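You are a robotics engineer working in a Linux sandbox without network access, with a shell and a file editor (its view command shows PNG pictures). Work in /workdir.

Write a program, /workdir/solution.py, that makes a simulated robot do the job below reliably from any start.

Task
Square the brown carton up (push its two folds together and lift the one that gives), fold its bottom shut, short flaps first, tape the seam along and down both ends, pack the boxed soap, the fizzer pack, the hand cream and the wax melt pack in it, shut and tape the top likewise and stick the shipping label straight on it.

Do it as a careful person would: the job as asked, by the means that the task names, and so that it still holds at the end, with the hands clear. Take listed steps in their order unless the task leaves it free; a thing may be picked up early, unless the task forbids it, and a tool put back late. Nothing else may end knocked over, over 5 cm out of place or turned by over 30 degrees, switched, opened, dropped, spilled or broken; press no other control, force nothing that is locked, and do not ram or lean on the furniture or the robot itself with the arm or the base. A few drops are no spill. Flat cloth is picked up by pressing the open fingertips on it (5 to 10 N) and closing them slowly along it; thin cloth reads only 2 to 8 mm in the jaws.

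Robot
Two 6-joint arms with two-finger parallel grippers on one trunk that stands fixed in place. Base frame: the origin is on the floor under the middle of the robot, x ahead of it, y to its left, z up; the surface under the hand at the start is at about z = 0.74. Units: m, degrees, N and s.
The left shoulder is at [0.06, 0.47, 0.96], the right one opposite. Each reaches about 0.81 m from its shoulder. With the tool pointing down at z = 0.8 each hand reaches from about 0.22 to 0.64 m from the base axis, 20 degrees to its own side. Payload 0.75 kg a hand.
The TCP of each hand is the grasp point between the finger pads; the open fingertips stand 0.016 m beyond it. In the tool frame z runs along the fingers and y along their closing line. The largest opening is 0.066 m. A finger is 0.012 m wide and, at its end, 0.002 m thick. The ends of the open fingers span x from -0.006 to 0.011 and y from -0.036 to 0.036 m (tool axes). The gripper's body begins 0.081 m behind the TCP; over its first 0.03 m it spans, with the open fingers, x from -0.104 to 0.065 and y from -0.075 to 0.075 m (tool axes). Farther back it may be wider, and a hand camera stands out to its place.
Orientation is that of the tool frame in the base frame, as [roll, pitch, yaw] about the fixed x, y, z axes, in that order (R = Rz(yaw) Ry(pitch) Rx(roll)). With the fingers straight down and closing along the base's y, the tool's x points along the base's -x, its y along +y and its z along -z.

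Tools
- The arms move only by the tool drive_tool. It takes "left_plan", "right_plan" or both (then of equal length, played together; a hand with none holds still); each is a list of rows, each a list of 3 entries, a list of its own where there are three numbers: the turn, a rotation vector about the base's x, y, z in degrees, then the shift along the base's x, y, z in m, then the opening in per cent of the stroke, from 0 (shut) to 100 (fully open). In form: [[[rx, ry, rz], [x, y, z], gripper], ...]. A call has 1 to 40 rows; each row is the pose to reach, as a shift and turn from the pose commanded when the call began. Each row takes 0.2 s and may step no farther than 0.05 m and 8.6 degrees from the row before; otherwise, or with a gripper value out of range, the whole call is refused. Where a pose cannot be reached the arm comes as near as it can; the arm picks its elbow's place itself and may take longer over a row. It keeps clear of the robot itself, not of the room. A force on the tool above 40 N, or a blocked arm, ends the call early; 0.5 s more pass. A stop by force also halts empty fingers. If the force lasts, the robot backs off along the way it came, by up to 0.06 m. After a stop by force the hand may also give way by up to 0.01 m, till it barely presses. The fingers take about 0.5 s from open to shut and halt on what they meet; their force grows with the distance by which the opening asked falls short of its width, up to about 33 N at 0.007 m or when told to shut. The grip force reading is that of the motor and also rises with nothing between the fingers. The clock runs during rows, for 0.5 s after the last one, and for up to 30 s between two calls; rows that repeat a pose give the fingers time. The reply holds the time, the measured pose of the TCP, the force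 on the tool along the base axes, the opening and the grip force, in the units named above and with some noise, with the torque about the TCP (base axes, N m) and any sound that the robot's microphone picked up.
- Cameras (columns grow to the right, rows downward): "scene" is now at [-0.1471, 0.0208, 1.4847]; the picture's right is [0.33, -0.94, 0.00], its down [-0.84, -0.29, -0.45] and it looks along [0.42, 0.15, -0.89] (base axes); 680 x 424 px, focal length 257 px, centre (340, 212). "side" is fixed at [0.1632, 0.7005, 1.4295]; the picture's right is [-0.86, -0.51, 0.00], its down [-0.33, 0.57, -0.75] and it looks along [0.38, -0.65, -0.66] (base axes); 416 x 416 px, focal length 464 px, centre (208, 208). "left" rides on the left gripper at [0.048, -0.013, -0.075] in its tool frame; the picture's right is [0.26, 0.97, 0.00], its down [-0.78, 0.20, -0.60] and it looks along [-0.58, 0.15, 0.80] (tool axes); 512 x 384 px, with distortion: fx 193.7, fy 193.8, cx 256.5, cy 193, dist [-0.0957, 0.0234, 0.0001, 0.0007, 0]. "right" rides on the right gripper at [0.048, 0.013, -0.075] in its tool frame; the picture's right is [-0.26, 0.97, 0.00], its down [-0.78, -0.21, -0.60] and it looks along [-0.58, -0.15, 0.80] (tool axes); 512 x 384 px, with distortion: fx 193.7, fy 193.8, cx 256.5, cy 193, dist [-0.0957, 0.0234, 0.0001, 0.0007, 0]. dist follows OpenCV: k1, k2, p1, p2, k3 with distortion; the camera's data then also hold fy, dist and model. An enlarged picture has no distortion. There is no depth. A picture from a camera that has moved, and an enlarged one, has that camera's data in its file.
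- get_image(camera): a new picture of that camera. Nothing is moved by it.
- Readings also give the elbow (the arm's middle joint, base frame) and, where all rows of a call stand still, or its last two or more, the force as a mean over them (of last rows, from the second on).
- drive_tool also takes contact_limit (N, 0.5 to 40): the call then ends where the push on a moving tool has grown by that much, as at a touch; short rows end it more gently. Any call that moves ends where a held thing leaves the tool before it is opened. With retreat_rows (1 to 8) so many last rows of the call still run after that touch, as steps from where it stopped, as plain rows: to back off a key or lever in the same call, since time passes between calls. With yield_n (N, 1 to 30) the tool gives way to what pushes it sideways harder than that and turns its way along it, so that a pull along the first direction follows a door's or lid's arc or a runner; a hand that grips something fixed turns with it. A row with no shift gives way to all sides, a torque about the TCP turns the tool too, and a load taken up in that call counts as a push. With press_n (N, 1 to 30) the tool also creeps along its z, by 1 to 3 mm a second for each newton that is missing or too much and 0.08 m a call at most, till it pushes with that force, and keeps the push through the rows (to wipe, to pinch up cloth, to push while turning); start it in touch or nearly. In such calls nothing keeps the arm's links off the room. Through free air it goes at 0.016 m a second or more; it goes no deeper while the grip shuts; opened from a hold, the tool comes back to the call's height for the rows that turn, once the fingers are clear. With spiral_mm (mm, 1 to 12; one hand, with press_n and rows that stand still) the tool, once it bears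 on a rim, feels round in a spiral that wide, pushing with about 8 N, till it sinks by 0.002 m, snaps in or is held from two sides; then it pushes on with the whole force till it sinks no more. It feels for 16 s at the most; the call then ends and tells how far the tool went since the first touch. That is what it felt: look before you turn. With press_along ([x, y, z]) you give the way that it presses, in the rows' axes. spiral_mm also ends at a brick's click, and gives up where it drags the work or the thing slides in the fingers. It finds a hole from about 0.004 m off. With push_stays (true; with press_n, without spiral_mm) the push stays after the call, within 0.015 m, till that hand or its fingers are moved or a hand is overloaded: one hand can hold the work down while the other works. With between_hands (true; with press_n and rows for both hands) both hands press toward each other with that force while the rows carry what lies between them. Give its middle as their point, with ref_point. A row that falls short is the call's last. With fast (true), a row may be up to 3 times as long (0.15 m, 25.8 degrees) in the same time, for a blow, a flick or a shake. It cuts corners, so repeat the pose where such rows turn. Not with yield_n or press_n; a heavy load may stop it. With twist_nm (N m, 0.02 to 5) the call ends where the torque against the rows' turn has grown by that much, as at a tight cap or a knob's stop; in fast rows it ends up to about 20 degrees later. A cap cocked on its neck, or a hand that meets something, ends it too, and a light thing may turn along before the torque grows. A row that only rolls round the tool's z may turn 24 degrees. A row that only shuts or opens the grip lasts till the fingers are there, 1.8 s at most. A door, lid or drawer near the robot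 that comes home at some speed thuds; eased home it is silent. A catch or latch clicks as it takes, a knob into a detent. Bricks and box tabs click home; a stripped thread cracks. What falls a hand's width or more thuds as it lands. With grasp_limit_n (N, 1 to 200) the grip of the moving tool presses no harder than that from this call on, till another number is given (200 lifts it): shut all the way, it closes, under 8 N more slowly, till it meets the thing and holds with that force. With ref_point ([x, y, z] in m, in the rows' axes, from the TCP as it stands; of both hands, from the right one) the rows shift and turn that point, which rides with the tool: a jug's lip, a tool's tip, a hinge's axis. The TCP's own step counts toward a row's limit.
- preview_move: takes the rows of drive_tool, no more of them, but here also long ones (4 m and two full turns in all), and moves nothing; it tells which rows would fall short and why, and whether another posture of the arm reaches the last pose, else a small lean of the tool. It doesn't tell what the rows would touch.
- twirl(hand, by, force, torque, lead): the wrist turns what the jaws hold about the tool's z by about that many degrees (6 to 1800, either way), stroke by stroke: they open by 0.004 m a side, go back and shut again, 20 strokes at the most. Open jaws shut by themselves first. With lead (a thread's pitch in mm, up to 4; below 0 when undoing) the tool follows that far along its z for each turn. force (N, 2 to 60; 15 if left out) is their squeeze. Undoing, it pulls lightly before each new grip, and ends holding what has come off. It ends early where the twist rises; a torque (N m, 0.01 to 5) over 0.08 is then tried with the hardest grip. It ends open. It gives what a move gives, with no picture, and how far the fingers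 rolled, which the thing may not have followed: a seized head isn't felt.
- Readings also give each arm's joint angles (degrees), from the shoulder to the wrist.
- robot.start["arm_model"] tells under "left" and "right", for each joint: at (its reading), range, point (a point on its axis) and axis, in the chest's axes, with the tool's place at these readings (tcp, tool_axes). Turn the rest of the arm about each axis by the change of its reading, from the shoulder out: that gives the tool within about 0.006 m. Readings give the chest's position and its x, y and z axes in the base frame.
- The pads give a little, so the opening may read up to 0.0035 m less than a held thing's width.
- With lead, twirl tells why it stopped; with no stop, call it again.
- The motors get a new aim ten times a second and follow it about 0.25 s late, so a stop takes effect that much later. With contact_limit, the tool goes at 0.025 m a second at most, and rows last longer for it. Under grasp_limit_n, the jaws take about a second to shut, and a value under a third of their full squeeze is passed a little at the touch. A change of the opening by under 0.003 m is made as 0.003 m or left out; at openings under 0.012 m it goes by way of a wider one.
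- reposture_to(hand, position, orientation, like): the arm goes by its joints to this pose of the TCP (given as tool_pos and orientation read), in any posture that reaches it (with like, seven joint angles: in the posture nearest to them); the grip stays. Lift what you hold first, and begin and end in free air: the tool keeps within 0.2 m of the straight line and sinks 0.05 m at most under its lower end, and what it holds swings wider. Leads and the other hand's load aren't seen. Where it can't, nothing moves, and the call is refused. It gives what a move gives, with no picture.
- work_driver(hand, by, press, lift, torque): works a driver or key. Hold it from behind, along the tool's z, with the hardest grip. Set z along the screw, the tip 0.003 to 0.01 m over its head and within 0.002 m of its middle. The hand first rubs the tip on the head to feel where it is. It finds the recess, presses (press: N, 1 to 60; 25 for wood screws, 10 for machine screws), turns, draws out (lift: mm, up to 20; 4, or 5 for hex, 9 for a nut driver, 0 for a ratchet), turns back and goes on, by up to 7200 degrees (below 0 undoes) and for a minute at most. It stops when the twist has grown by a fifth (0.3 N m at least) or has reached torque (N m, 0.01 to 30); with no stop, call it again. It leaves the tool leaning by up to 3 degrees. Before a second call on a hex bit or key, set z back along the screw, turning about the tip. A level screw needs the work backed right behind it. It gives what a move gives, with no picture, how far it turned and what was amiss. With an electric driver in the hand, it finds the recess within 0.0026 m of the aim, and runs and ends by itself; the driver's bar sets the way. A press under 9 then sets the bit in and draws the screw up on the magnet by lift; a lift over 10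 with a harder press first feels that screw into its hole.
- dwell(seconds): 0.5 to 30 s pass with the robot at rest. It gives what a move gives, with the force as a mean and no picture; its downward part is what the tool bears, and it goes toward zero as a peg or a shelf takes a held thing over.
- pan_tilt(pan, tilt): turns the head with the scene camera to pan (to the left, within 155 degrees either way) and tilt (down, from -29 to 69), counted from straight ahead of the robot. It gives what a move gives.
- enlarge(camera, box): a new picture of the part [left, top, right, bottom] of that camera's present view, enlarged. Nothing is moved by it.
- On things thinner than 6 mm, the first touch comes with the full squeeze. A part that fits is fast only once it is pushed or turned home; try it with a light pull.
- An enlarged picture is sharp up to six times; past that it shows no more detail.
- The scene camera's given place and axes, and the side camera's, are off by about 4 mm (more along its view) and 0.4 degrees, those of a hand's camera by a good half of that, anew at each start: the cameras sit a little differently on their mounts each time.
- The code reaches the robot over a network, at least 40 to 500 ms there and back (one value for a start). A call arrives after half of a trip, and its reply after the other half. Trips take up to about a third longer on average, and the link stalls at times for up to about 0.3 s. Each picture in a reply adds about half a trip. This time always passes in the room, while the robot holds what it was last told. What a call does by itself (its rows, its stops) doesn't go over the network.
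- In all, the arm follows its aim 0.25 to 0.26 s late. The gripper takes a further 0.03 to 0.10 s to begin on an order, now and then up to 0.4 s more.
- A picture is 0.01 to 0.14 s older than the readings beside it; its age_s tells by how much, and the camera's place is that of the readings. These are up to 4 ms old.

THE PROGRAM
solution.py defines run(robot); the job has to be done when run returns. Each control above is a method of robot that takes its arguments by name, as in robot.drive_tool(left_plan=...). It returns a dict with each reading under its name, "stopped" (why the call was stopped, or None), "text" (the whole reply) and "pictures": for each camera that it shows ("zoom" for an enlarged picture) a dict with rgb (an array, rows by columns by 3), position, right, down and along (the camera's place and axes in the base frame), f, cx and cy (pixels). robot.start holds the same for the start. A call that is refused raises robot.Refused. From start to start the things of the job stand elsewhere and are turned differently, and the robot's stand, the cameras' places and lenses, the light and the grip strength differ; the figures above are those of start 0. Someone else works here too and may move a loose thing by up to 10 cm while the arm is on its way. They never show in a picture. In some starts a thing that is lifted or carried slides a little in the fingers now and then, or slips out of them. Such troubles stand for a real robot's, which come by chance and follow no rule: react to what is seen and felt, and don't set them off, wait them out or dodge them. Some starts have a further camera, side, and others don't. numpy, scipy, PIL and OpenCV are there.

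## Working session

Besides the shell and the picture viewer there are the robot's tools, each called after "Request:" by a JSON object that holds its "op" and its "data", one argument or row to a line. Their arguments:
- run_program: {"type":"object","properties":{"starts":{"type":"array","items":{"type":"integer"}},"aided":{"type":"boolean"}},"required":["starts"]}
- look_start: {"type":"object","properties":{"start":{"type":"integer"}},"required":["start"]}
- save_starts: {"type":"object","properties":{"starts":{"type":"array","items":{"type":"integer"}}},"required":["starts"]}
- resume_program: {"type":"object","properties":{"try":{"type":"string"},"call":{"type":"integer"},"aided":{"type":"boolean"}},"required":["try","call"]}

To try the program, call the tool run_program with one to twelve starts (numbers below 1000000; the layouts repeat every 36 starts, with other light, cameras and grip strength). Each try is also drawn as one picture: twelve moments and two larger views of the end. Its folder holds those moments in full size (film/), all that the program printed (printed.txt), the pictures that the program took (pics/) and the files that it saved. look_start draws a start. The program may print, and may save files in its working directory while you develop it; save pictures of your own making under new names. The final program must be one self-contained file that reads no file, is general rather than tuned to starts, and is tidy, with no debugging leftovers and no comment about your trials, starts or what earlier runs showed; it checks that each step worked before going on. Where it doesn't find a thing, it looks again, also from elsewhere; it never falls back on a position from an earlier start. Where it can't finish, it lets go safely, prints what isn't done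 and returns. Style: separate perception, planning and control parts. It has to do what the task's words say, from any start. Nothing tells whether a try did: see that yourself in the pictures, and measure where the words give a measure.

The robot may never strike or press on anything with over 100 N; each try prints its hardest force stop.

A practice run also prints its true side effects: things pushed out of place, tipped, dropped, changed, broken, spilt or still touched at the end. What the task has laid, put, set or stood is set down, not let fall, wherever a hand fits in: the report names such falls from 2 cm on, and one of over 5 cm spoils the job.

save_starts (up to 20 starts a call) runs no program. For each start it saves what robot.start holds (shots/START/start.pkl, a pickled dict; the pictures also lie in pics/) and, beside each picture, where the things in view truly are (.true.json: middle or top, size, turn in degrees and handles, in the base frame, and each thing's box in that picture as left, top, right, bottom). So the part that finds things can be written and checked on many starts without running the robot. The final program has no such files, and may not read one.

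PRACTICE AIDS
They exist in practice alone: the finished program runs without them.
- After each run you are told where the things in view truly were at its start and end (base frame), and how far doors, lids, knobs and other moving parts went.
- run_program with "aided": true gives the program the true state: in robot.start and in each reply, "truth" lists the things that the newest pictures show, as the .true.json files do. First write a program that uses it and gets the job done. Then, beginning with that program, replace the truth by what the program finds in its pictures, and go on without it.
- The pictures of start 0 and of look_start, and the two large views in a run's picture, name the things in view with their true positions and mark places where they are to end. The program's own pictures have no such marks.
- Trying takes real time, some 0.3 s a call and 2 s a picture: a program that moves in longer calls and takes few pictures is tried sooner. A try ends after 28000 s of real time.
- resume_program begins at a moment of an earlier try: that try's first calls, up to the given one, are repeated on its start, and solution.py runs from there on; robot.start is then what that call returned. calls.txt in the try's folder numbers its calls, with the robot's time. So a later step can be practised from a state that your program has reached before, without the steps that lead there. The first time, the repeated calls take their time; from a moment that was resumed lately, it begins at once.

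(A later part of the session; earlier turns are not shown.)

Request:
{"op": "run_program", "data": {
  "starts": [69,70,71,72,73,74,75,76,77,78,79,80]
}}

```text
start 69: the program ran to its end; ended at 1620 s after 522 calls; force stops 0; side effects: none; picture: runs/110_start69/film.png
truly, at the start (base frame, m): brown carton middle [0.344, 0.173, 0.742], turned -82.0 degrees; boxed soap middle [0.413, 0.35, 0.763], turned 11.0 degrees; brown carton inside top [0.3, 0.166, 0.818], turned -82.0 degrees; fizzer pack middle [0.515, 0.37, 0.767], turned 11.0 degrees; hand cream middle [0.4, 0.431, 0.764], turned 11.0 degrees; wax melt pack middle [0.503, 0.449, 0.761], turned 11.0 degrees; shipping label middle [0.358, -0.175, 0.815], turned -90.0 degrees; brown carton back bottom flap middle [0.278, 0.012, 0.751], turned to 0.0 degrees (shut 90.0, open 0.0); brown carton back wall middle [0.366, 0.024, 0.751], turned to 178.0 degrees (shut 90.0, open 0.0); brown carton front bottom flap middle [0.256, 0.16, 0.742], turned to 0.0 degrees (shut 90.0, open 0.0); brown carton left bottom flap middle [0.255, 0.195, 0.748], turned to 0.0 degrees (shut 90.0, open 0.0); order board middle [0.457, 0.399, 0.744], turned 11.0 degrees; brown carton left wall middle [0.339, 0.207, 0.748], turned to 2.0 degrees (shut 90.0, open 0.0); brown carton back top flap middle [0.454, 0.037, 0.751], turned to 0.0 degrees (shut 90.0, open 0.0); brown carton left top flap middle [0.424, 0.219, 0.748], turned to 0.0 degrees (shut 90.0, open 0.0); brown carton front top flap middle [0.432, 0.185, 0.742], turned to 0.0 degrees (shut 90.0, open 0.0)
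truly, at the end (base frame, m): brown carton middle [0.386, 0.024, 0.792], turned -130.0 degrees; boxed soap middle [0.319, 0.02, 0.762], turned 51.0 degrees; brown carton inside top [0.327, 0.073, 0.748], turned -130.0 degrees; fizzer pack middle [0.294, 0.093, 0.765], turned -128.0 degrees; hand cream middle [0.395, 0.086, 0.763], turned -112.0 degrees; wax melt pack middle [0.347, 0.147, 0.76], turned 53.0 degrees; shipping label middle [0.384, 0.084, 0.845], turned -41.0 degrees; pink rosette middle [0.487, 0.574, 0.786], turned -90.0 degrees; hat box price card middle [0.561, 0.57, 0.783], turned -90.0 degrees; greeting card pick middle [0.628, 0.572, 0.805], turned -90.0 degrees; green foam riser middle [0.568, 0.677, 0.777], turned -90.0 degrees; order board middle [0.457, 0.402, 0.744], turned 10.0 degrees
truly, parts that move: brown carton back bottom flap turns from 90 (shut) to 0 (open) degrees: 0 at the start, -7.5 to 90.3 on the way, 90 at the end; brown carton back wall turns from 90 (shut) to 0 (open) degrees: 178 at the start, 45 to 178 on the way, 88.3 at the end; brown carton front bottom flap turns from 90 (shut) to 0 (open) degrees: 0 at the start, 0 to 90.3 on the way, 90 at the end; brown carton left bottom flap turns from 90 (shut) to 0 (open) degrees: 0 at the start, 0 to 143.6 on the way, 89.7 at the end; brown carton left wall turns from 90 (shut) to 0 (open) degrees: 2 at the start, 2 to 135 on the way, 91.7 at the end; brown carton back top flap turns from 90 (shut) to 0 (open) degrees: 0 at the start, -97.4 to 90.3 on the way, 90.2 at the end; brown carton left top flap turns from 90 (shut) to 0 (open) degrees: 0 at the start, -1.2 to 141.6 on the way, 90 at the end; brown carton front top flap turns from 90 (shut) to 0 (open) degrees: 0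 at the start, -107.5 to 90.3 on the way, 90.3 at the end
The carton is packed, taped and labelled.

start 70: the program ran to its end; ended at 1594 s after 557 calls; force stops 0; side effects: none; picture: runs/110_start70/film.png
truly, at the start (base frame, m): brown carton middle [0.353, 0.015, 0.742], turned -90.0 degrees; boxed soap middle [0.655, 0.252, 0.763], turned -179.0 degrees; brown carton inside top [0.308, 0.015, 0.818], turned -90.0 degrees; fizzer pack middle [0.551, 0.25, 0.767], turned -179.0 degrees; hand cream middle [0.655, 0.17, 0.764], turned -179.0 degrees; wax melt pack middle [0.55, 0.17, 0.761], turned -179.0 degrees; shipping label middle [0.333, -0.325, 0.815], turned -90.0 degrees; brown carton back wall middle [0.353, -0.135, 0.751], turned to 178.0 degrees (shut 90.0, open 0.0); brown carton back bottom flap middle [0.264, -0.135, 0.751], turned to 0.0 degrees (shut 90.0, open 0.0); brown carton back top flap middle [0.442, -0.135, 0.751], turned to 0.0 degrees (shut 90.0, open 0.0); label feeder middle [0.359, -0.325, 0.777], turned -90.0 degrees; brown carton front bottom flap middle [0.264, 0.015, 0.742], turned to 0.0 degrees (shut 90.0, open 0.0); brown carton left wall middle [0.353, 0.05, 0.748], turned to 2.0 degrees (shut 90.0, open 0.0); brown carton front top flap middle [0.442, 0.015, 0.742], turned to 0.0 degrees (shut 90.0, open 0.0); brown carton left bottom flap middle [0.268, 0.05, 0.748], turned to 0.0 degrees (shut 90.0, open 0.0); brown carton left top flap middle [0.438, 0.05, 0.748], turned to 0.0 degrees (shut 90.0, open 0.0)
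truly, at the end (base frame, m): brown carton middle [0.389, -0.027, 0.792], turned -133.0 degrees; boxed soap middle [0.33, -0.03, 0.762], turned 48.0 degrees; brown carton inside top [0.333, 0.025, 0.748], turned -133.0 degrees; fizzer pack middle [0.298, 0.048, 0.765], turned 49.0 degrees; hand cream middle [0.396, 0.033, 0.763], turned -131.0 degrees; wax melt pack middle [0.363, 0.096, 0.76], turned -134.0 degrees; shipping label middle [0.364, 0.001, 0.845], turned -43.0 degrees; pink rosette middle [0.487, 0.424, 0.786], turned -90.0 degrees; green foam riser middle [0.568, 0.527, 0.777], turned -90.0 degrees; hat box price card middle [0.562, 0.42, 0.783], turned -90.0 degrees; label feeder middle [0.359, -0.325, 0.777], turned -90.0 degrees; greeting card pick middle [0.628, 0.422, 0.805], turned -90.0 degrees; pink hat box middle [0.586, 0.73, 0.781], turned -90.0 degrees; pink soap rose middle [0.499, 0.908, 0.789], turned -90.0 degrees
truly, parts that move: brown carton back wall turns from 90 (shut) to 0 (open) degrees: 178 at the start, 45 to 178 on the way, 88.5 at the end; brown carton back bottom flap turns from 90 (shut) to 0 (open) degrees: 0 at the start, -7.1 to 90.4 on the way, 90 at the end; brown carton back top flap turns from 90 (shut) to 0 (open) degrees: 0 at the start, -97.4 to 90.3 on the way, 90.2 at the end; brown carton front bottom flap turns from 90 (shut) to 0 (open) degrees: 0 at the start, 0 to 90.4 on the way, 90 at the end; brown carton left wall turns from 90 (shut) to 0 (open) degrees: 2 at the start, 2 to 135 on the way, 91.5 at the end; brown carton front top flap turns from 90 (shut) to 0 (open) degrees: 0 at the start, -113.1 to 90.3 on the way, 90.3 at the end; brown carton left bottom flap turns from 90 (shut) to 0 (open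) degrees: 0 at the start, 0 to 150 on the way, 89.7 at the end; brown carton left top flap turns from 90 (shut) to 0 (open) degrees: 0 at the start, -1.5 to 141.3 on the way, 90 at the end
The carton is packed, taped and labelled.

start 71: the program ran to its end; ended at 1796 s after 573 calls; force stops 1, the hardest at 43 N; side effects: none; picture: runs/110_start71/film.png
truly, at the start (base frame, m): brown carton middle [0.353, 0.115, 0.742], turned -90.0 degrees; boxed soap middle [0.534, 0.258, 0.763], turned -73.0 degrees; brown carton inside top [0.308, 0.115, 0.818], turned -90.0 degrees; fizzer pack middle [0.564, 0.159, 0.767], turned -73.0 degrees; hand cream middle [0.613, 0.28, 0.764], turned -73.0 degrees; wax melt pack middle [0.641, 0.179, 0.761], turned -73.0 degrees; shipping label middle [0.333, -0.225, 0.815], turned -90.0 degrees; brown carton back bottom flap middle [0.264, -0.035, 0.751], turned to 0.0 degrees (shut 90.0, open 0.0); brown carton back wall middle [0.353, -0.035, 0.751], turned to 178.0 degrees (shut 90.0, open 0.0); brown carton back top flap middle [0.442, -0.035, 0.751], turned to 0.0 degrees (shut 90.0, open 0.0); brown carton front bottom flap middle [0.264, 0.115, 0.742], turned to 0.0 degrees (shut 90.0, open 0.0); label feeder middle [0.359, -0.225, 0.777], turned -90.0 degrees; brown carton left bottom flap middle [0.268, 0.15, 0.748], turned to 0.0 degrees (shut 90.0, open 0.0); brown carton left wall middle [0.353, 0.15, 0.748], turned to 2.0 degrees (shut 90.0, open 0.0); brown carton front top flap middle [0.442, 0.115, 0.742], turned to 0.0 degrees (shut 90.0, open 0.0); brown carton left top flap middle [0.438, 0.15, 0.748], turned to 0.0 degrees (shut 90.0, open 0.0)
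truly, at the end (base frame, m): brown carton middle [0.395, 0.016, 0.792], turned -133.0 degrees; boxed soap middle [0.328, 0.013, 0.762], turned -133.0 degrees; brown carton inside top [0.338, 0.068, 0.748], turned -133.0 degrees; fizzer pack middle [0.307, 0.087, 0.765], turned -132.0 degrees; hand cream middle [0.407, 0.076, 0.763], turned 51.0 degrees; wax melt pack middle [0.359, 0.142, 0.76], turned 48.0 degrees; shipping label middle [0.367, 0.041, 0.845], turned -45.0 degrees; pink rosette middle [0.488, 0.524, 0.786], turned -90.0 degrees; hat box price card middle [0.562, 0.52, 0.783], turned -90.0 degrees; greeting card pick middle [0.628, 0.522, 0.805], turned -90.0 degrees; green foam riser middle [0.568, 0.627, 0.777], turned -90.0 degrees; trimmings board middle [0.598, 0.585, 0.759], turned -90.0 degrees
truly, parts that move: brown carton back bottom flap turns from 90 (shut) to 0 (open) degrees: 0 at the start, -7 to 90.3 on the way, 90 at the end; brown carton back wall turns from 90 (shut) to 0 (open) degrees: 178 at the start, 45 to 178 on the way, 88.3 at the end; brown carton back top flap turns from 90 (shut) to 0 (open) degrees: 0 at the start, -97.4 to 90.3 on the way, 90.2 at the end; brown carton front bottom flap turns from 90 (shut) to 0 (open) degrees: 0 at the start, 0 to 90.4 on the way, 90 at the end; brown carton left bottom flap turns from 90 (shut) to 0 (open) degrees: 0 at the start, 0 to 150 on the way, 89.7 at the end; brown carton left wall turns from 90 (shut) to 0 (open) degrees: 2 at the start, 2 to 135 on the way, 91.7 at the end; brown carton front top flap turns from 90 (shut) to 0 (open) degrees: 0 at the start, -108.7 to 90.3 on the way, 90.3 at the end; brown carton left top flap turns from 90 (shut) to 0 (open) degrees: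 0 at the start, 0 to 141.5 on the way, 90 at the end
Trying to put the tape gun back: a move ended early: right hand out of reach, approached as far as the arm can: row 8 (row 8: the arm can't take that pose from this posture; short by 0.003 m and 1.0 degrees).
Trying to put the tape gun back: the gun is not to be seen.
Trying to put the tape gun back: the gun is not to be seen.
Trying to put the tape gun back: the gun is not to be seen.
Trying to stick the label on: a move ended early: stopped in row 24 (right hand): the force on the tool passed its limit at 43 N (the readings are from after the stop); the commanded pose is now the measured one.
Not done: put the tape gun back.

start 72: the program ran to its end; ended at 1810 s after 627 calls; force stops 0; side effects: none; picture: runs/110_start72/film.png
truly, at the start (base frame, m): brown carton middle [0.364, 0.083, 0.742], turned -94.0 degrees; boxed soap middle [0.486, 0.357, 0.763], turned -94.0 degrees; brown carton inside top [0.319, 0.087, 0.818], turned -94.0 degrees; fizzer pack middle [0.479, 0.253, 0.767], turned -94.0 degrees; hand cream middle [0.568, 0.349, 0.764], turned -94.0 degrees; wax melt pack middle [0.559, 0.244, 0.761], turned -94.0 degrees; shipping label middle [0.32, -0.256, 0.815], turned -100.0 degrees; pink rosette middle [0.537, 0.474, 0.786], turned -90.0 degrees; brown carton back bottom flap middle [0.263, -0.059, 0.751], turned to 0.0 degrees (shut 90.0, open 0.0); brown carton back wall middle [0.352, -0.066, 0.751], turned to 178.0 degrees (shut 90.0, open 0.0); hat box price card middle [0.611, 0.47, 0.783], turned -90.0 degrees; order board middle [0.522, 0.302, 0.744], turned -94.0 degrees; brown carton front bottom flap middle [0.275, 0.09, 0.742], turned to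 0.0 degrees (shut 90.0, open 0.0); brown carton back top flap middle [0.44, -0.073, 0.751], turned to 0.0 degrees (shut 90.0, open 0.0); brown carton left bottom flap middle [0.282, 0.125, 0.748], turned to 0.0 degrees (shut 90.0, open 0.0); greeting card pick middle [0.678, 0.472, 0.805], turned -90.0 degrees
truly, at the end (base frame, m): brown carton middle [0.398, 0.013, 0.792], turned -130.0 degrees; boxed soap middle [0.331, 0.011, 0.762], turned 50.0 degrees; brown carton inside top [0.339, 0.063, 0.748], turned -130.0 degrees; fizzer pack middle [0.302, 0.081, 0.765], turned 50.0 degrees; hand cream middle [0.407, 0.068, 0.763], turned -122.0 degrees; wax melt pack middle [0.355, 0.135, 0.76], turned -129.0 degrees; shipping label middle [0.352, 0.021, 0.845], turned -40.0 degrees; pink rosette middle [0.537, 0.474, 0.786], turned -90.0 degrees; hat box price card middle [0.611, 0.47, 0.783], turned -90.0 degrees; green foam riser middle [0.618, 0.577, 0.777], turned -90.0 degrees; greeting card pick middle [0.678, 0.472, 0.805], turned -90.0 degrees
truly, parts that move: brown carton back bottom flap turns from 90 (shut) to 0 (open) degrees: 0 at the start, -6.6 to 90.3 on the way, 90 at the end; brown carton back wall turns from 90 (shut) to 0 (open) degrees: 178 at the start, 45 to 178 on the way, 88.3 at the end; brown carton front bottom flap turns from 90 (shut) to 0 (open) degrees: 0 at the start, -0.6 to 90.3 on the way, 90 at the end; brown carton back top flap turns from 90 (shut) to 0 (open) degrees: 0 at the start, -97.2 to 90.3 on the way, 90.2 at the end; brown carton left bottom flap turns from 90 (shut) to 0 (open) degrees: 0 at the start, 0 to 142 on the way, 89.7 at the end; brown carton left top flap turns from 90 (shut) to 0 (open) degrees: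 0 at the start, 0 to 141.3 on the way, 90 at the end; brown carton left wall turns from 90 (shut) to 0 (open) degrees: 2 at the start, 2 to 135 on the way, 91.7 at the end; brown carton front top flap turns from 90 (shut) to 0 (open) degrees: 0 at the start, -103.2 to 90.3 on the way, 90.3 at the end
Trying to square the carton up: a hand meets something above the table.
The carton is packed, taped and labelled.

start 73: the program ran to its end; ended at 1614 s after 564 calls; force stops 0; side effects: none; picture: runs/110_start73/film.png
truly, at the start (base frame, m): brown carton middle [0.422, 0.118, 0.742], turned -104.0 degrees; boxed soap middle [0.525, 0.412, 0.763], turned -163.0 degrees; brown carton inside top [0.378, 0.129, 0.818], turned -104.0 degrees; fizzer pack middle [0.426, 0.382, 0.767], turned -163.0 degrees; hand cream middle [0.547, 0.333, 0.764], turned -163.0 degrees; wax melt pack middle [0.446, 0.305, 0.761], turned -163.0 degrees; shipping label middle [0.323, -0.207, 0.815], turned -94.0 degrees; brown carton back wall middle [0.385, -0.028, 0.751], turned to 178.0 degrees (shut 90.0, open 0.0); brown carton back bottom flap middle [0.298, -0.006, 0.751], turned to 0.0 degrees (shut 90.0, open 0.0); brown carton back top flap middle [0.471, -0.05, 0.751], turned to 0.0 degrees (shut 90.0, open 0.0); label feeder middle [0.349, -0.208, 0.777], turned -94.0 degrees; brown carton front bottom flap middle [0.335, 0.14, 0.742], turned to 0.0 degrees (shut 90.0, open 0.0); brown carton left wall middle [0.43, 0.152, 0.748], turned to 2.0 degrees (shut 90.0, open 0.0); brown carton left bottom flap middle [0.348, 0.173, 0.748], turned to 0.0 degrees (shut 90.0, open 0.0); brown carton front top flap middle [0.508, 0.096, 0.742], turned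 to 0.0 degrees (shut 90.0, open 0.0); order board middle [0.487, 0.359, 0.744], turned -163.0 degrees
truly, at the end (base frame, m): brown carton middle [0.39, 0.008, 0.792], turned -130.0 degrees; boxed soap middle [0.332, 0.004, 0.762], turned 49.0 degrees; brown carton inside top [0.332, 0.058, 0.748], turned -130.0 degrees; fizzer pack middle [0.295, 0.077, 0.765], turned -131.0 degrees; hand cream middle [0.391, 0.074, 0.763], turned -129.0 degrees; wax melt pack middle [0.353, 0.128, 0.76], turned -132.0 degrees; shipping label middle [0.357, 0.031, 0.845], turned -41.0 degrees; pink rosette middle [0.538, 0.524, 0.786], turned -90.0 degrees; hat box price card middle [0.612, 0.52, 0.783], turned -90.0 degrees; green foam riser middle [0.618, 0.627, 0.777], turned -90.0 degrees; greeting card pick middle [0.678, 0.522, 0.805], turned -90.0 degrees; order board middle [0.488, 0.365, 0.744], turned -165.0 degrees
truly, parts that move: brown carton back wall turns from 90 (shut) to 0 (open) degrees: 178 at the start, 45 to 178 on the way, 88.5 at the end; brown carton back bottom flap turns from 90 (shut) to 0 (open) degrees: 0 at the start, -5.9 to 90.4 on the way, 90 at the end; brown carton back top flap turns from 90 (shut) to 0 (open) degrees: 0 at the start, -97.3 to 90.3 on the way, 90.3 at the end; brown carton front bottom flap turns from 90 (shut) to 0 (open) degrees: 0 at the start, 0 to 90.4 on the way, 90 at the end; brown carton left wall turns from 90 (shut) to 0 (open) degrees: 2 at the start, 2 to 135 on the way, 91.5 at the end; brown carton left bottom flap turns from 90 (shut) to 0 (open) degrees: 0 at the start, 0 to 150.3 on the way, 89.7 at the end; brown carton front top flap turns from 90 (shut) to 0 (open) degrees: 0 at the start, -109.8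 to 90.3 on the way, 90.3 at the end; brown carton left top flap turns from 90 (shut) to 0 (open) degrees: 0 at the start, -0.2 to 141.4 on the way, 90 at the end
Trying to square the carton up: a hand meets something above the table.
The carton is packed, taped and labelled.

start 74: the program ran to its end; ended at 1473 s after 532 calls; force stops 1, the hardest at 40 N; side effects: none; picture: runs/110_start74/film.png
truly, at the start (base frame, m): brown carton middle [0.343, 0.183, 0.742], turned -87.0 degrees; boxed soap middle [0.705, 0.406, 0.763], turned 171.0 degrees; brown carton inside top [0.298, 0.181, 0.818], turned -87.0 degrees; fizzer pack middle [0.603, 0.423, 0.767], turned 171.0 degrees; hand cream middle [0.69, 0.325, 0.764], turned 171.0 degrees; wax melt pack middle [0.587, 0.344, 0.761], turned 171.0 degrees; shipping label middle [0.366, -0.223, 0.815], turned -88.0 degrees; brown carton back bottom flap middle [0.262, 0.029, 0.751], turned to 0.0 degrees (shut 90.0, open 0.0); brown carton back wall middle [0.351, 0.033, 0.751], turned to 178.0 degrees (shut 90.0, open 0.0); brown carton back top flap middle [0.44, 0.038, 0.751], turned to 0.0 degrees (shut 90.0, open 0.0); brown carton front bottom flap middle [0.254, 0.178, 0.742], turned to 0.0 degrees (shut 90.0, open 0.0); brown carton left bottom flap middle [0.256, 0.213, 0.748], turned to 0.0 degrees (shut 90.0, open 0.0); label feeder middle [0.392, -0.222, 0.777], turned -88.0 degrees; brown carton left wall middle [0.341, 0.218, 0.748], turned to 2.0 degrees (shut 90.0, open 0.0); brown carton front top flap middle [0.432, 0.188, 0.742], turned to 0.0 degrees (shut 90.0, open 0.0); pink rosette middle [0.487, 0.524, 0.786], turned -90.0 degrees
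truly, at the end (base frame, m): brown carton middle [0.389, -0.026, 0.792], turned -131.0 degrees; boxed soap middle [0.322, -0.029, 0.762], turned 49.0 degrees; brown carton inside top [0.331, 0.025, 0.748], turned -131.0 degrees; fizzer pack middle [0.287, 0.049, 0.765], turned 50.0 degrees; hand cream middle [0.388, 0.037, 0.763], turned -130.0 degrees; wax melt pack middle [0.35, 0.095, 0.76], turned -132.0 degrees; shipping label middle [0.387, 0.033, 0.845], turned -42.0 degrees; pink rosette middle [0.487, 0.524, 0.786], turned -90.0 degrees; hat box price card middle [0.561, 0.52, 0.783], turned -90.0 degrees; greeting card pick middle [0.628, 0.522, 0.805], turned -90.0 degrees; green foam riser middle [0.568, 0.627, 0.777], turned -90.0 degrees; trimmings board middle [0.598, 0.585, 0.759], turned -90.0 degrees
truly, parts that move: brown carton back bottom flap turns from 90 (shut) to 0 (open) degrees: 0 at the start, -7.4 to 90.3 on the way, 90 at the end; brown carton back wall turns from 90 (shut) to 0 (open) degrees: 178 at the start, 45 to 178 on the way, 89.2 at the end; brown carton back top flap turns from 90 (shut) to 0 (open) degrees: 0 at the start, -97.3 to 90.3 on the way, 90.3 at the end; brown carton front bottom flap turns from 90 (shut) to 0 (open) degrees: 0 at the start, -0.1 to 90.4 on the way, 90 at the end; brown carton left bottom flap turns from 90 (shut) to 0 (open) degrees: 0 at the start, 0 to 146.2 on the way, 89.7 at the end; brown carton left wall turns from 90 (shut) to 0 (open) degrees: 2 at the start, 2 to 135 on the way, 90.8 at the end; brown carton front top flap turns from 90 (shut) to 0 (open) degrees: 0 at the start, -112.6 to 90.3 on the way, 90.3 at the end; brown carton left top flap turns from 90 (shut) to 0 (open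) degrees: 0 at the start, 0 to 141.2 on the way, 90 at the end
Trying to tape the bottom: a move ended early: stopped in row 6 (left hand): the force on the tool passed its limit at 40 N (the readings are from after the stop); the commanded pose is now the measured one.
The carton is packed, taped and labelled.

start 75: the program ran to its end; ended at 1508 s after 526 calls; force stops 2, the hardest at 41 N; side effects: none; picture: runs/110_start75/film.png
truly, at the start (base frame, m): brown carton middle [0.353, 0.015, 0.742], turned -90.0 degrees; boxed soap middle [0.638, 0.198, 0.763], turned 77.0 degrees; brown carton inside top [0.308, 0.015, 0.818], turned -90.0 degrees; fizzer pack middle [0.66, 0.299, 0.767], turned 77.0 degrees; hand cream middle [0.558, 0.218, 0.764], turned 77.0 degrees; wax melt pack middle [0.583, 0.32, 0.761], turned 77.0 degrees; shipping label middle [0.333, -0.325, 0.815], turned -90.0 degrees; pink rosette middle [0.487, 0.424, 0.786], turned -90.0 degrees; hat box price card middle [0.562, 0.42, 0.783], turned -90.0 degrees; brown carton back bottom flap middle [0.264, -0.135, 0.751], turned to 0.0 degrees (shut 90.0, open 0.0); greeting card pick middle [0.628, 0.422, 0.805], turned -90.0 degrees; brown carton back wall middle [0.353, -0.135, 0.751], turned to 178.0 degrees (shut 90.0, open 0.0); brown carton front bottom flap middle [0.264, 0.015, 0.742], turned to 0.0 degrees (shut 90.0, open 0.0); brown carton right bottom flap middle [0.268, -0.17, 0.744], turned to -0.0 degrees (shut 90.0, open 0.0); brown carton left bottom flap middle [0.268, 0.05, 0.748], turned to 0.0 degrees (shut 90.0, open 0.0); order board middle [0.61, 0.257, 0.744], turned 77.0 degrees
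truly, at the end (base frame, m): brown carton middle [0.389, 0.009, 0.792], turned -132.0 degrees; boxed soap middle [0.329, 0.01, 0.762], turned 49.0 degrees; brown carton inside top [0.332, 0.061, 0.748], turned -132.0 degrees; fizzer pack middle [0.298, 0.084, 0.765], turned 54.0 degrees; hand cream middle [0.394, 0.067, 0.763], turned -132.0 degrees; wax melt pack middle [0.361, 0.13, 0.76], turned 48.0 degrees; shipping label middle [0.36, 0.038, 0.845], turned -43.0 degrees; pink rosette middle [0.487, 0.424, 0.786], turned -90.0 degrees; green foam riser middle [0.568, 0.527, 0.777], turned -90.0 degrees; hat box price card middle [0.562, 0.42, 0.783], turned -90.0 degrees; label feeder middle [0.359, -0.325, 0.777], turned -90.0 degrees; pink hat box middle [0.586, 0.73, 0.781], turned -90.0 degrees; greeting card pick middle [0.628, 0.422, 0.805], turned -90.0 degrees; pink soap rose middle [0.499, 0.908, 0.789], turned -90.0 degrees
truly, parts that move: brown carton back bottom flap turns from 90 (shut) to 0 (open) degrees: 0 at the start, -6.1 to 90.3 on the way, 90 at the end; brown carton back wall turns from 90 (shut) to 0 (open) degrees: 178 at the start, 45 to 178 on the way, 88.4 at the end; brown carton front bottom flap turns from 90 (shut) to 0 (open) degrees: 0 at the start, 0 to 90.3 on the way, 90 at the end; brown carton right bottom flap turns from 90 (shut) to 0 (open) degrees: -0 at the start, -0 to 146.6 on the way, 89.7 at the end; brown carton left bottom flap turns from 90 (shut) to 0 (open) degrees: 0 at the start, 0 to 149.3 on the way, 89.7 at the end; brown carton left top flap turns from 90 (shut) to 0 (open) degrees: 0 at the start, 0 to 141.5 on the way, 90 at the end; brown carton left wall turns from 90 (shut) to 0 (open) degrees: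 2 at the start, 2 to 135 on the way, 91.6 at the end; brown carton front top flap turns from 90 (shut) to 0 (open) degrees: 0 at the start, -109.9 to 90.3 on the way, 90.3 at the end
Trying to tape the bottom: a move ended early: stopped in row 4 (left hand): the force on the tool passed its limit at 40 N (the readings are from after the stop); the commanded pose is now the measured one.
Trying to put the tape gun back: a move ended early: stopped in row 13 (right hand): the held thing left the tool; the commanded pose is now the measured one.
The carton is packed, taped and labelled.

start 76: the program ran to its end; ended at 1718 s after 567 calls; force stops 0; side effects: none; picture: runs/110_start76/film.png
truly, at the start (base frame, m): brown carton middle [0.329, 0.101, 0.742], turned -79.0 degrees; boxed soap middle [0.576, 0.211, 0.763], turned 70.0 degrees; brown carton inside top [0.286, 0.092, 0.818], turned -79.0 degrees; fizzer pack middle [0.612, 0.308, 0.767], turned 70.0 degrees; hand cream middle [0.5, 0.241, 0.764], turned 70.0 degrees; wax melt pack middle [0.538, 0.339, 0.761], turned 70.0 degrees; shipping label middle [0.338, -0.268, 0.815], turned -95.0 degrees; brown carton back bottom flap middle [0.272, -0.063, 0.751], turned to 0.0 degrees (shut 90.0, open 0.0); brown carton back wall middle [0.359, -0.046, 0.751], turned to 178.0 degrees (shut 90.0, open 0.0); brown carton front bottom flap middle [0.242, 0.084, 0.742], turned to 0.0 degrees (shut 90.0, open 0.0); brown carton left bottom flap middle [0.239, 0.119, 0.748], turned to 0.0 degrees (shut 90.0, open 0.0); brown carton left wall middle [0.323, 0.136, 0.748], turned to 2.0 degrees (shut 90.0, open 0.0); brown carton back top flap middle [0.446, -0.028, 0.751], turned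 to 0.0 degrees (shut 90.0, open 0.0); brown carton front top flap middle [0.417, 0.119, 0.742], turned to 0.0 degrees (shut 90.0, open 0.0); pink rosette middle [0.438, 0.474, 0.786], turned -90.0 degrees; brown carton left top flap middle [0.406, 0.153, 0.748], turned to 0.0 degrees (shut 90.0, open 0.0)
truly, at the end (base frame, m): brown carton middle [0.399, 0.0, 0.792], turned -137.0 degrees; boxed soap middle [0.337, 0.002, 0.762], turned 45.0 degrees; brown carton inside top [0.347, 0.055, 0.748], turned -137.0 degrees; fizzer pack middle [0.315, 0.081, 0.765], turned -137.0 degrees; hand cream middle [0.41, 0.06, 0.763], turned 45.0 degrees; wax melt pack middle [0.378, 0.123, 0.76], turned 41.0 degrees; shipping label middle [0.372, 0.027, 0.845], turned -47.0 degrees; pink rosette middle [0.438, 0.474, 0.786], turned -90.0 degrees; greeting card pick middle [0.578, 0.472, 0.805], turned -90.0 degrees; hat box price card middle [0.512, 0.47, 0.783], turned -90.0 degrees; green foam riser middle [0.518, 0.577, 0.777], turned -90.0 degrees; pink soap rose middle [0.651, 0.602, 0.789], turned -90.0 degrees; pink hat box middle [0.536, 0.78, 0.781], turned -90.0 degrees; trimmings board middle [0.548, 0.535, 0.759], turned -90.0 degrees; pink soap rose middle [0.651, 0.535, 0.789], turned -90.0 degrees; red soap rose middle [0.649, 0.467, 0.789], turned -90.0 degrees
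truly, parts that move: brown carton back bottom flap turns from 90 (shut) to 0 (open) degrees: 0 at the start, -5.1 to 90.3 on the way, 90 at the end; brown carton back wall turns from 90 (shut) to 0 (open) degrees: 178 at the start, 45 to 178 on the way, 88.5 at the end; brown carton front bottom flap turns from 90 (shut) to 0 (open) degrees: 0 at the start, 0 to 90.3 on the way, 90 at the end; brown carton left bottom flap turns from 90 (shut) to 0 (open) degrees: 0 at the start, 0 to 145.8 on the way, 89.7 at the end; brown carton left wall turns from 90 (shut) to 0 (open) degrees: 2 at the start, 2 to 135 on the way, 91.5 at the end; brown carton back top flap turns from 90 (shut) to 0 (open) degrees: 0 at the start, -97.4 to 90.3 on the way, 90.2 at the end; brown carton front top flap turns from 90 (shut) to 0 (open) degrees: 0 at the start, -110.1 to 90.3 on the way, 90.3 at the end; brown carton left top flap turns from 90 (shut) to 0 (open) degrees: 0 at the start, 0 to 141.4 on the way, 90 at the end
Trying to put the tape gun back: a move ended early: right hand out of reach, approached as far as the arm can: row 8 (row 8: the arm can't take that pose from this posture; short by 0.006 m and 2.0 degrees).
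Trying to put the tape gun back: the gun is not to be seen.
Trying to put the tape gun back: the gun is not to be seen.
Trying to put the tape gun back: the gun is not to be seen.
Not done: put the tape gun back.

start 77: the program ran to its end; ended at 1561 s after 517 calls; force stops 0; side effects: none; picture: runs/110_start77/film.png
truly, at the start (base frame, m): brown carton middle [0.353, 0.015, 0.742], turned -90.0 degrees; boxed soap middle [0.474, 0.202, 0.763], turned 9.0 degrees; brown carton inside top [0.308, 0.015, 0.818], turned -90.0 degrees; fizzer pack middle [0.576, 0.218, 0.767], turned 9.0 degrees; hand cream middle [0.463, 0.283, 0.764], turned 9.0 degrees; wax melt pack middle [0.567, 0.297, 0.761], turned 9.0 degrees; shipping label middle [0.333, -0.325, 0.815], turned -90.0 degrees; brown carton back wall middle [0.353, -0.135, 0.751], turned to 178.0 degrees (shut 90.0, open 0.0); brown carton back bottom flap middle [0.264, -0.135, 0.751], turned to 0.0 degrees (shut 90.0, open 0.0); brown carton back top flap middle [0.442, -0.135, 0.751], turned to 0.0 degrees (shut 90.0, open 0.0); brown carton left wall middle [0.353, 0.05, 0.748], turned to 2.0 degrees (shut 90.0, open 0.0); brown carton front bottom flap middle [0.264, 0.015, 0.742], turned to 0.0 degrees (shut 90.0, open 0.0); brown carton right bottom flap middle [0.268, -0.17, 0.744], turned to -0.0 degrees (shut 90.0, open 0.0); brown carton front top flap middle [0.442, 0.015, 0.742], turned to 0.0 degrees (shut 90.0, open 0.0); brown carton left bottom flap middle [0.268, 0.05, 0.748], turned to 0.0 degrees (shut 90.0, open 0.0); brown carton left top flap middle [0.438, 0.05, 0.748], turned to 0.0 degrees (shut 90.0, open 0.0)
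truly, at the end (base frame, m): brown carton middle [0.392, 0.007, 0.792], turned -132.0 degrees; boxed soap middle [0.33, 0.005, 0.762], turned 48.0 degrees; brown carton inside top [0.335, 0.058, 0.748], turned -132.0 degrees; fizzer pack middle [0.304, 0.078, 0.765], turned -131.0 degrees; hand cream middle [0.405, 0.063, 0.763], turned -128.0 degrees; wax melt pack middle [0.362, 0.127, 0.76], turned 49.0 degrees; shipping label middle [0.365, 0.033, 0.845], turned -42.0 degrees; pink rosette middle [0.487, 0.424, 0.786], turned -90.0 degrees; green foam riser middle [0.568, 0.527, 0.777], turned -90.0 degrees; hat box price card middle [0.562, 0.42, 0.783], turned -90.0 degrees; label feeder middle [0.359, -0.325, 0.777], turned -90.0 degrees; greeting card pick middle [0.628, 0.422, 0.805], turned -90.0 degrees; pink hat box middle [0.586, 0.73, 0.781], turned -90.0 degrees; pink soap rose middle [0.499, 0.908, 0.789], turned -90.0 degrees
truly, parts that move: brown carton back wall turns from 90 (shut) to 0 (open) degrees: 178 at the start, 45 to 178 on the way, 88.4 at the end; brown carton back bottom flap turns from 90 (shut) to 0 (open) degrees: 0 at the start, -7.2 to 90.3 on the way, 90 at the end; brown carton back top flap turns from 90 (shut) to 0 (open) degrees: 0 at the start, -97.4 to 90.3 on the way, 90.2 at the end; brown carton left wall turns from 90 (shut) to 0 (open) degrees: 2 at the start, 2 to 135 on the way, 91.6 at the end; brown carton front bottom flap turns from 90 (shut) to 0 (open) degrees: 0 at the start, 0 to 90.4 on the way, 90 at the end; brown carton right bottom flap turns from 90 (shut) to 0 (open) degrees: -0 at the start, -0 to 142.6 on the way, 89.7 at the end; brown carton front top flap turns from 90 (shut) to 0 (open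) degrees: 0 at the start, -106.7 to 90.3 on the way, 90.3 at the end; brown carton left bottom flap turns from 90 (shut) to 0 (open) degrees: 0 at the start, 0 to 149.8 on the way, 89.7 at the end
The carton is packed, taped and labelled.

start 78: the program ran to its end; ended at 1433 s after 495 calls; force stops 0; side effects: none; picture: runs/110_start78/film.png
truly, at the start (base frame, m): brown carton middle [0.403, 0.115, 0.742], turned -90.0 degrees; boxed soap middle [0.429, 0.302, 0.763], turned -7.0 degrees; brown carton inside top [0.358, 0.115, 0.818], turned -90.0 degrees; fizzer pack middle [0.532, 0.29, 0.767], turned -7.0 degrees; hand cream middle [0.44, 0.384, 0.764], turned -7.0 degrees; wax melt pack middle [0.544, 0.369, 0.761], turned -7.0 degrees; shipping label middle [0.383, -0.225, 0.815], turned -90.0 degrees; brown carton back bottom flap middle [0.314, -0.035, 0.751], turned to 0.0 degrees (shut 90.0, open 0.0); brown carton front bottom flap middle [0.314, 0.115, 0.742], turned to 0.0 degrees (shut 90.0, open 0.0); brown carton back wall middle [0.403, -0.035, 0.751], turned to 178.0 degrees (shut 90.0, open 0.0); brown carton left bottom flap middle [0.318, 0.15, 0.748], turned to 0.0 degrees (shut 90.0, open 0.0); brown carton left wall middle [0.403, 0.15, 0.748], turned to 2.0 degrees (shut 90.0, open 0.0); brown carton back top flap middle [0.492, -0.035, 0.751], turned to 0.0 degrees (shut 90.0, open 0.0); brown carton front top flap middle [0.492, 0.115, 0.742], turned to 0.0 degrees (shut 90.0, open 0.0); brown carton left top flap middle [0.488, 0.15, 0.748], turned to 0.0 degrees (shut 90.0, open 0.0); label feeder middle [0.409, -0.225, 0.777], turned -90.0 degrees
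truly, at the end (base frame, m): brown carton middle [0.405, -0.006, 0.792], turned -133.0 degrees; boxed soap middle [0.341, -0.004, 0.762], turned 48.0 degrees; brown carton inside top [0.349, 0.047, 0.748], turned -133.0 degrees; fizzer pack middle [0.315, 0.069, 0.765], turned -132.0 degrees; hand cream middle [0.408, 0.061, 0.763], turned -130.0 degrees; wax melt pack middle [0.376, 0.12, 0.76], turned 47.0 degrees; shipping label middle [0.387, 0.033, 0.845], turned -43.0 degrees; pink rosette middle [0.538, 0.524, 0.786], turned -90.0 degrees; hat box price card middle [0.612, 0.52, 0.783], turned -90.0 degrees; greeting card pick middle [0.678, 0.522, 0.805], turned -90.0 degrees; green foam riser middle [0.618, 0.627, 0.777], turned -90.0 degrees
truly, parts that move: brown carton back bottom flap turns from 90 (shut) to 0 (open) degrees: 0 at the start, -7.4 to 90.3 on the way, 90 at the end; brown carton front bottom flap turns from 90 (shut) to 0 (open) degrees: 0 at the start, 0 to 90.3 on the way, 90 at the end; brown carton back wall turns from 90 (shut) to 0 (open) degrees: 178 at the start, 45 to 178 on the way, 88.4 at the end; brown carton left bottom flap turns from 90 (shut) to 0 (open) degrees: 0 at the start, 0 to 147.1 on the way, 89.7 at the end; brown carton left wall turns from 90 (shut) to 0 (open) degrees: 2 at the start, 2 to 135 on the way, 91.6 at the end; brown carton back top flap turns from 90 (shut) to 0 (open) degrees: 0 at the start, -98.3 to 90.3 on the way, 90.3 at the end; brown carton front top flap turns from 90 (shut) to 0 (open) degrees: 0 at the start, -107.8 to 90.3 on the way, 90.3 at the end; brown carton left top flap turns from 90 (shut) to 0 (open) degrees: 0 at the start, -1 to 141.5 on the way, 90 at the end
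The carton is packed, taped and labelled.

start 79: the program ran to its end; ended at 1771 s after 523 calls; force stops 0; side effects: none; picture: runs/110_start79/film.png
truly, at the start (base frame, m): boxed soap middle [0.562, 0.334, 0.763], turned 104.0 degrees; brown carton inside top [0.22, 0.167, 0.818], turned -69.0 degrees; fizzer pack middle [0.536, 0.435, 0.767], turned 104.0 degrees; hand cream middle [0.482, 0.316, 0.764], turned 104.0 degrees; wax melt pack middle [0.458, 0.418, 0.761], turned 104.0 degrees; shipping label middle [0.358, -0.165, 0.815], turned -85.0 degrees; brown carton back wall middle [0.317, 0.044, 0.751], turned to 178.0 degrees (shut 90.0, open 0.0); brown carton back bottom flap middle [0.234, 0.012, 0.751], turned to 0.0 degrees (shut 90.0, open 0.0); brown carton back top flap middle [0.399, 0.076, 0.751], turned to 0.0 degrees (shut 90.0, open 0.0); brown carton front bottom flap middle [0.179, 0.151, 0.742], turned to 0.0 degrees (shut 90.0, open 0.0); brown carton left wall middle [0.249, 0.216, 0.748], turned to 2.0 degrees (shut 90.0, open 0.0); brown carton left bottom flap middle [0.17, 0.185, 0.748], turned to 0.0 degrees (shut 90.0, open 0.0); brown carton front top flap middle [0.345, 0.216, 0.742], turned to 0.0 degrees (shut 90.0, open 0.0); brown carton left top flap middle [0.328, 0.247, 0.748], turned to 0.0 degrees (shut 90.0, open 0.0); label feeder middle [0.384, -0.163, 0.777], turned -85.0 degrees; pink rosette middle [0.438, 0.574, 0.786], turned -90.0 degrees
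truly, at the end (base frame, m): brown carton middle [0.39, 0.056, 0.792], turned -128.0 degrees; boxed soap middle [0.33, 0.048, 0.762], turned 53.0 degrees; brown carton inside top [0.329, 0.103, 0.748], turned -128.0 degrees; fizzer pack middle [0.293, 0.124, 0.765], turned -126.0 degrees; hand cream middle [0.388, 0.123, 0.763], turned -127.0 degrees; wax melt pack middle [0.348, 0.179, 0.76], turned 48.0 degrees; shipping label middle [0.37, 0.091, 0.845], turned -38.0 degrees; pink rosette middle [0.438, 0.574, 0.786], turned -90.0 degrees; greeting card pick middle [0.578, 0.572, 0.805], turned -90.0 degrees; hat box price card middle [0.512, 0.57, 0.783], turned -90.0 degrees; green foam riser middle [0.518, 0.677, 0.777], turned -90.0 degrees; trimmings board middle [0.548, 0.635, 0.759], turned -90.0 degrees; red soap rose middle [0.649, 0.567, 0.789], turned -90.0 degrees; pink soap rose middle [0.651, 0.635, 0.789], turned -90.0 degrees; pink soap rose middle [0.651, 0.702, 0.789], turned -90.0 degrees
truly, parts that move: brown carton back wall turns from 90 (shut) to 0 (open) degrees: 178 at the start, 45 to 178 on the way, 88.4 at the end; brown carton back bottom flap turns from 90 (shut) to 0 (open) degrees: 0 at the start, -6.8 to 90.3 on the way, 90 at the end; brown carton back top flap turns from 90 (shut) to 0 (open) degrees: 0 at the start, -97.4 to 90.3 on the way, 90.2 at the end; brown carton front bottom flap turns from 90 (shut) to 0 (open) degrees: 0 at the start, 0 to 90.3 on the way, 90 at the end; brown carton left wall turns from 90 (shut) to 0 (open) degrees: 2 at the start, 2 to 135 on the way, 91.6 at the end; brown carton left bottom flap turns from 90 (shut) to 0 (open) degrees: 0 at the start, 0 to 146.2 on the way, 89.7 at the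 end; brown carton front top flap turns from 90 (shut) to 0 (open) degrees: 0 at the start, -110.4 to 90.3 on the way, 90.3 at the end; brown carton left top flap turns from 90 (shut) to 0 (open) degrees: 0 at the start, 0 to 141.8 on the way, 90 at the end
The carton is packed, taped and labelled.

start 80: the program ran to its end; ended at 1644 s after 552 calls; force stops 0; side effects: none; picture: runs/110_start80/film.png
truly, at the start (base frame, m): brown carton middle [0.403, 0.165, 0.742], turned -90.0 degrees; boxed soap middle [0.698, 0.306, 0.763], turned -177.0 degrees; brown carton inside top [0.358, 0.165, 0.818], turned -90.0 degrees; fizzer pack middle [0.594, 0.3, 0.767], turned -177.0 degrees; hand cream middle [0.7, 0.224, 0.764], turned -177.0 degrees; wax melt pack middle [0.595, 0.22, 0.761], turned -177.0 degrees; shipping label middle [0.383, -0.175, 0.815], turned -90.0 degrees; brown carton back bottom flap middle [0.314, 0.015, 0.751], turned to 0.0 degrees (shut 90.0, open 0.0); brown carton right bottom flap middle [0.318, -0.02, 0.744], turned to -0.0 degrees (shut 90.0, open 0.0); brown carton back wall middle [0.403, 0.015, 0.751], turned to 178.0 degrees (shut 90.0, open 0.0); label feeder middle [0.409, -0.175, 0.777], turned -90.0 degrees; brown carton front bottom flap middle [0.314, 0.165, 0.742], turned to 0.0 degrees (shut 90.0, open 0.0); brown carton left wall middle [0.403, 0.2, 0.748], turned to 2.0 degrees (shut 90.0, open 0.0); brown carton back top flap middle [0.492, 0.015, 0.751], turned to 0.0 degrees (shut 90.0, open 0.0); brown carton left bottom flap middle [0.318, 0.2, 0.748], turned to 0.0 degrees (shut 90.0, open 0.0); brown carton left top flap middle [0.488, 0.2, 0.748], turned to 0.0 degrees (shut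 90.0, open 0.0)
truly, at the end (base frame, m): brown carton middle [0.422, 0.071, 0.792], turned -128.0 degrees; boxed soap middle [0.358, 0.063, 0.762], turned 55.0 degrees; brown carton inside top [0.361, 0.117, 0.748], turned -128.0 degrees; fizzer pack middle [0.324, 0.144, 0.764], turned 53.0 degrees; hand cream middle [0.422, 0.133, 0.763], turned -127.0 degrees; wax melt pack middle [0.386, 0.193, 0.76], turned -132.0 degrees; shipping label middle [0.381, 0.082, 0.845], turned -38.0 degrees; pink rosette middle [0.538, 0.574, 0.786], turned -90.0 degrees; hat box price card middle [0.612, 0.57, 0.783], turned -90.0 degrees; greeting card pick middle [0.678, 0.572, 0.805], turned -90.0 degrees; green foam riser middle [0.618, 0.677, 0.777], turned -90.0 degrees
truly, parts that move: brown carton back bottom flap turns from 90 (shut) to 0 (open) degrees: 0 at the start, -7.7 to 90.3 on the way, 90 at the end; brown carton right bottom flap turns from 90 (shut) to 0 (open) degrees: -0 at the start, -0 to 143.9 on the way, 89.7 at the end; brown carton back wall turns from 90 (shut) to 0 (open) degrees: 178 at the start, 45 to 178 on the way, 88.4 at the end; brown carton front bottom flap turns from 90 (shut) to 0 (open) degrees: 0 at the start, 0 to 90.3 on the way, 90 at the end; brown carton left wall turns from 90 (shut) to 0 (open) degrees: 2 at the start, 2 to 135 on the way, 91.6 at the end; brown carton back top flap turns from 90 (shut) to 0 (open) degrees: 0 at the start, -107.9 to 90.3 on the way, 90.2 at the end; brown carton left bottom flap turns from 90 (shut) to 0 (open) degrees: 0 at the start, 0 to 147.2 on the way, 89.7 at the end; brown carton left top flap turns from 90 (shut) to 0 (open) degrees: 0 at the start, 0 to 141.6 on the way, 90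 at the end
The carton is packed, taped and labelled.
```

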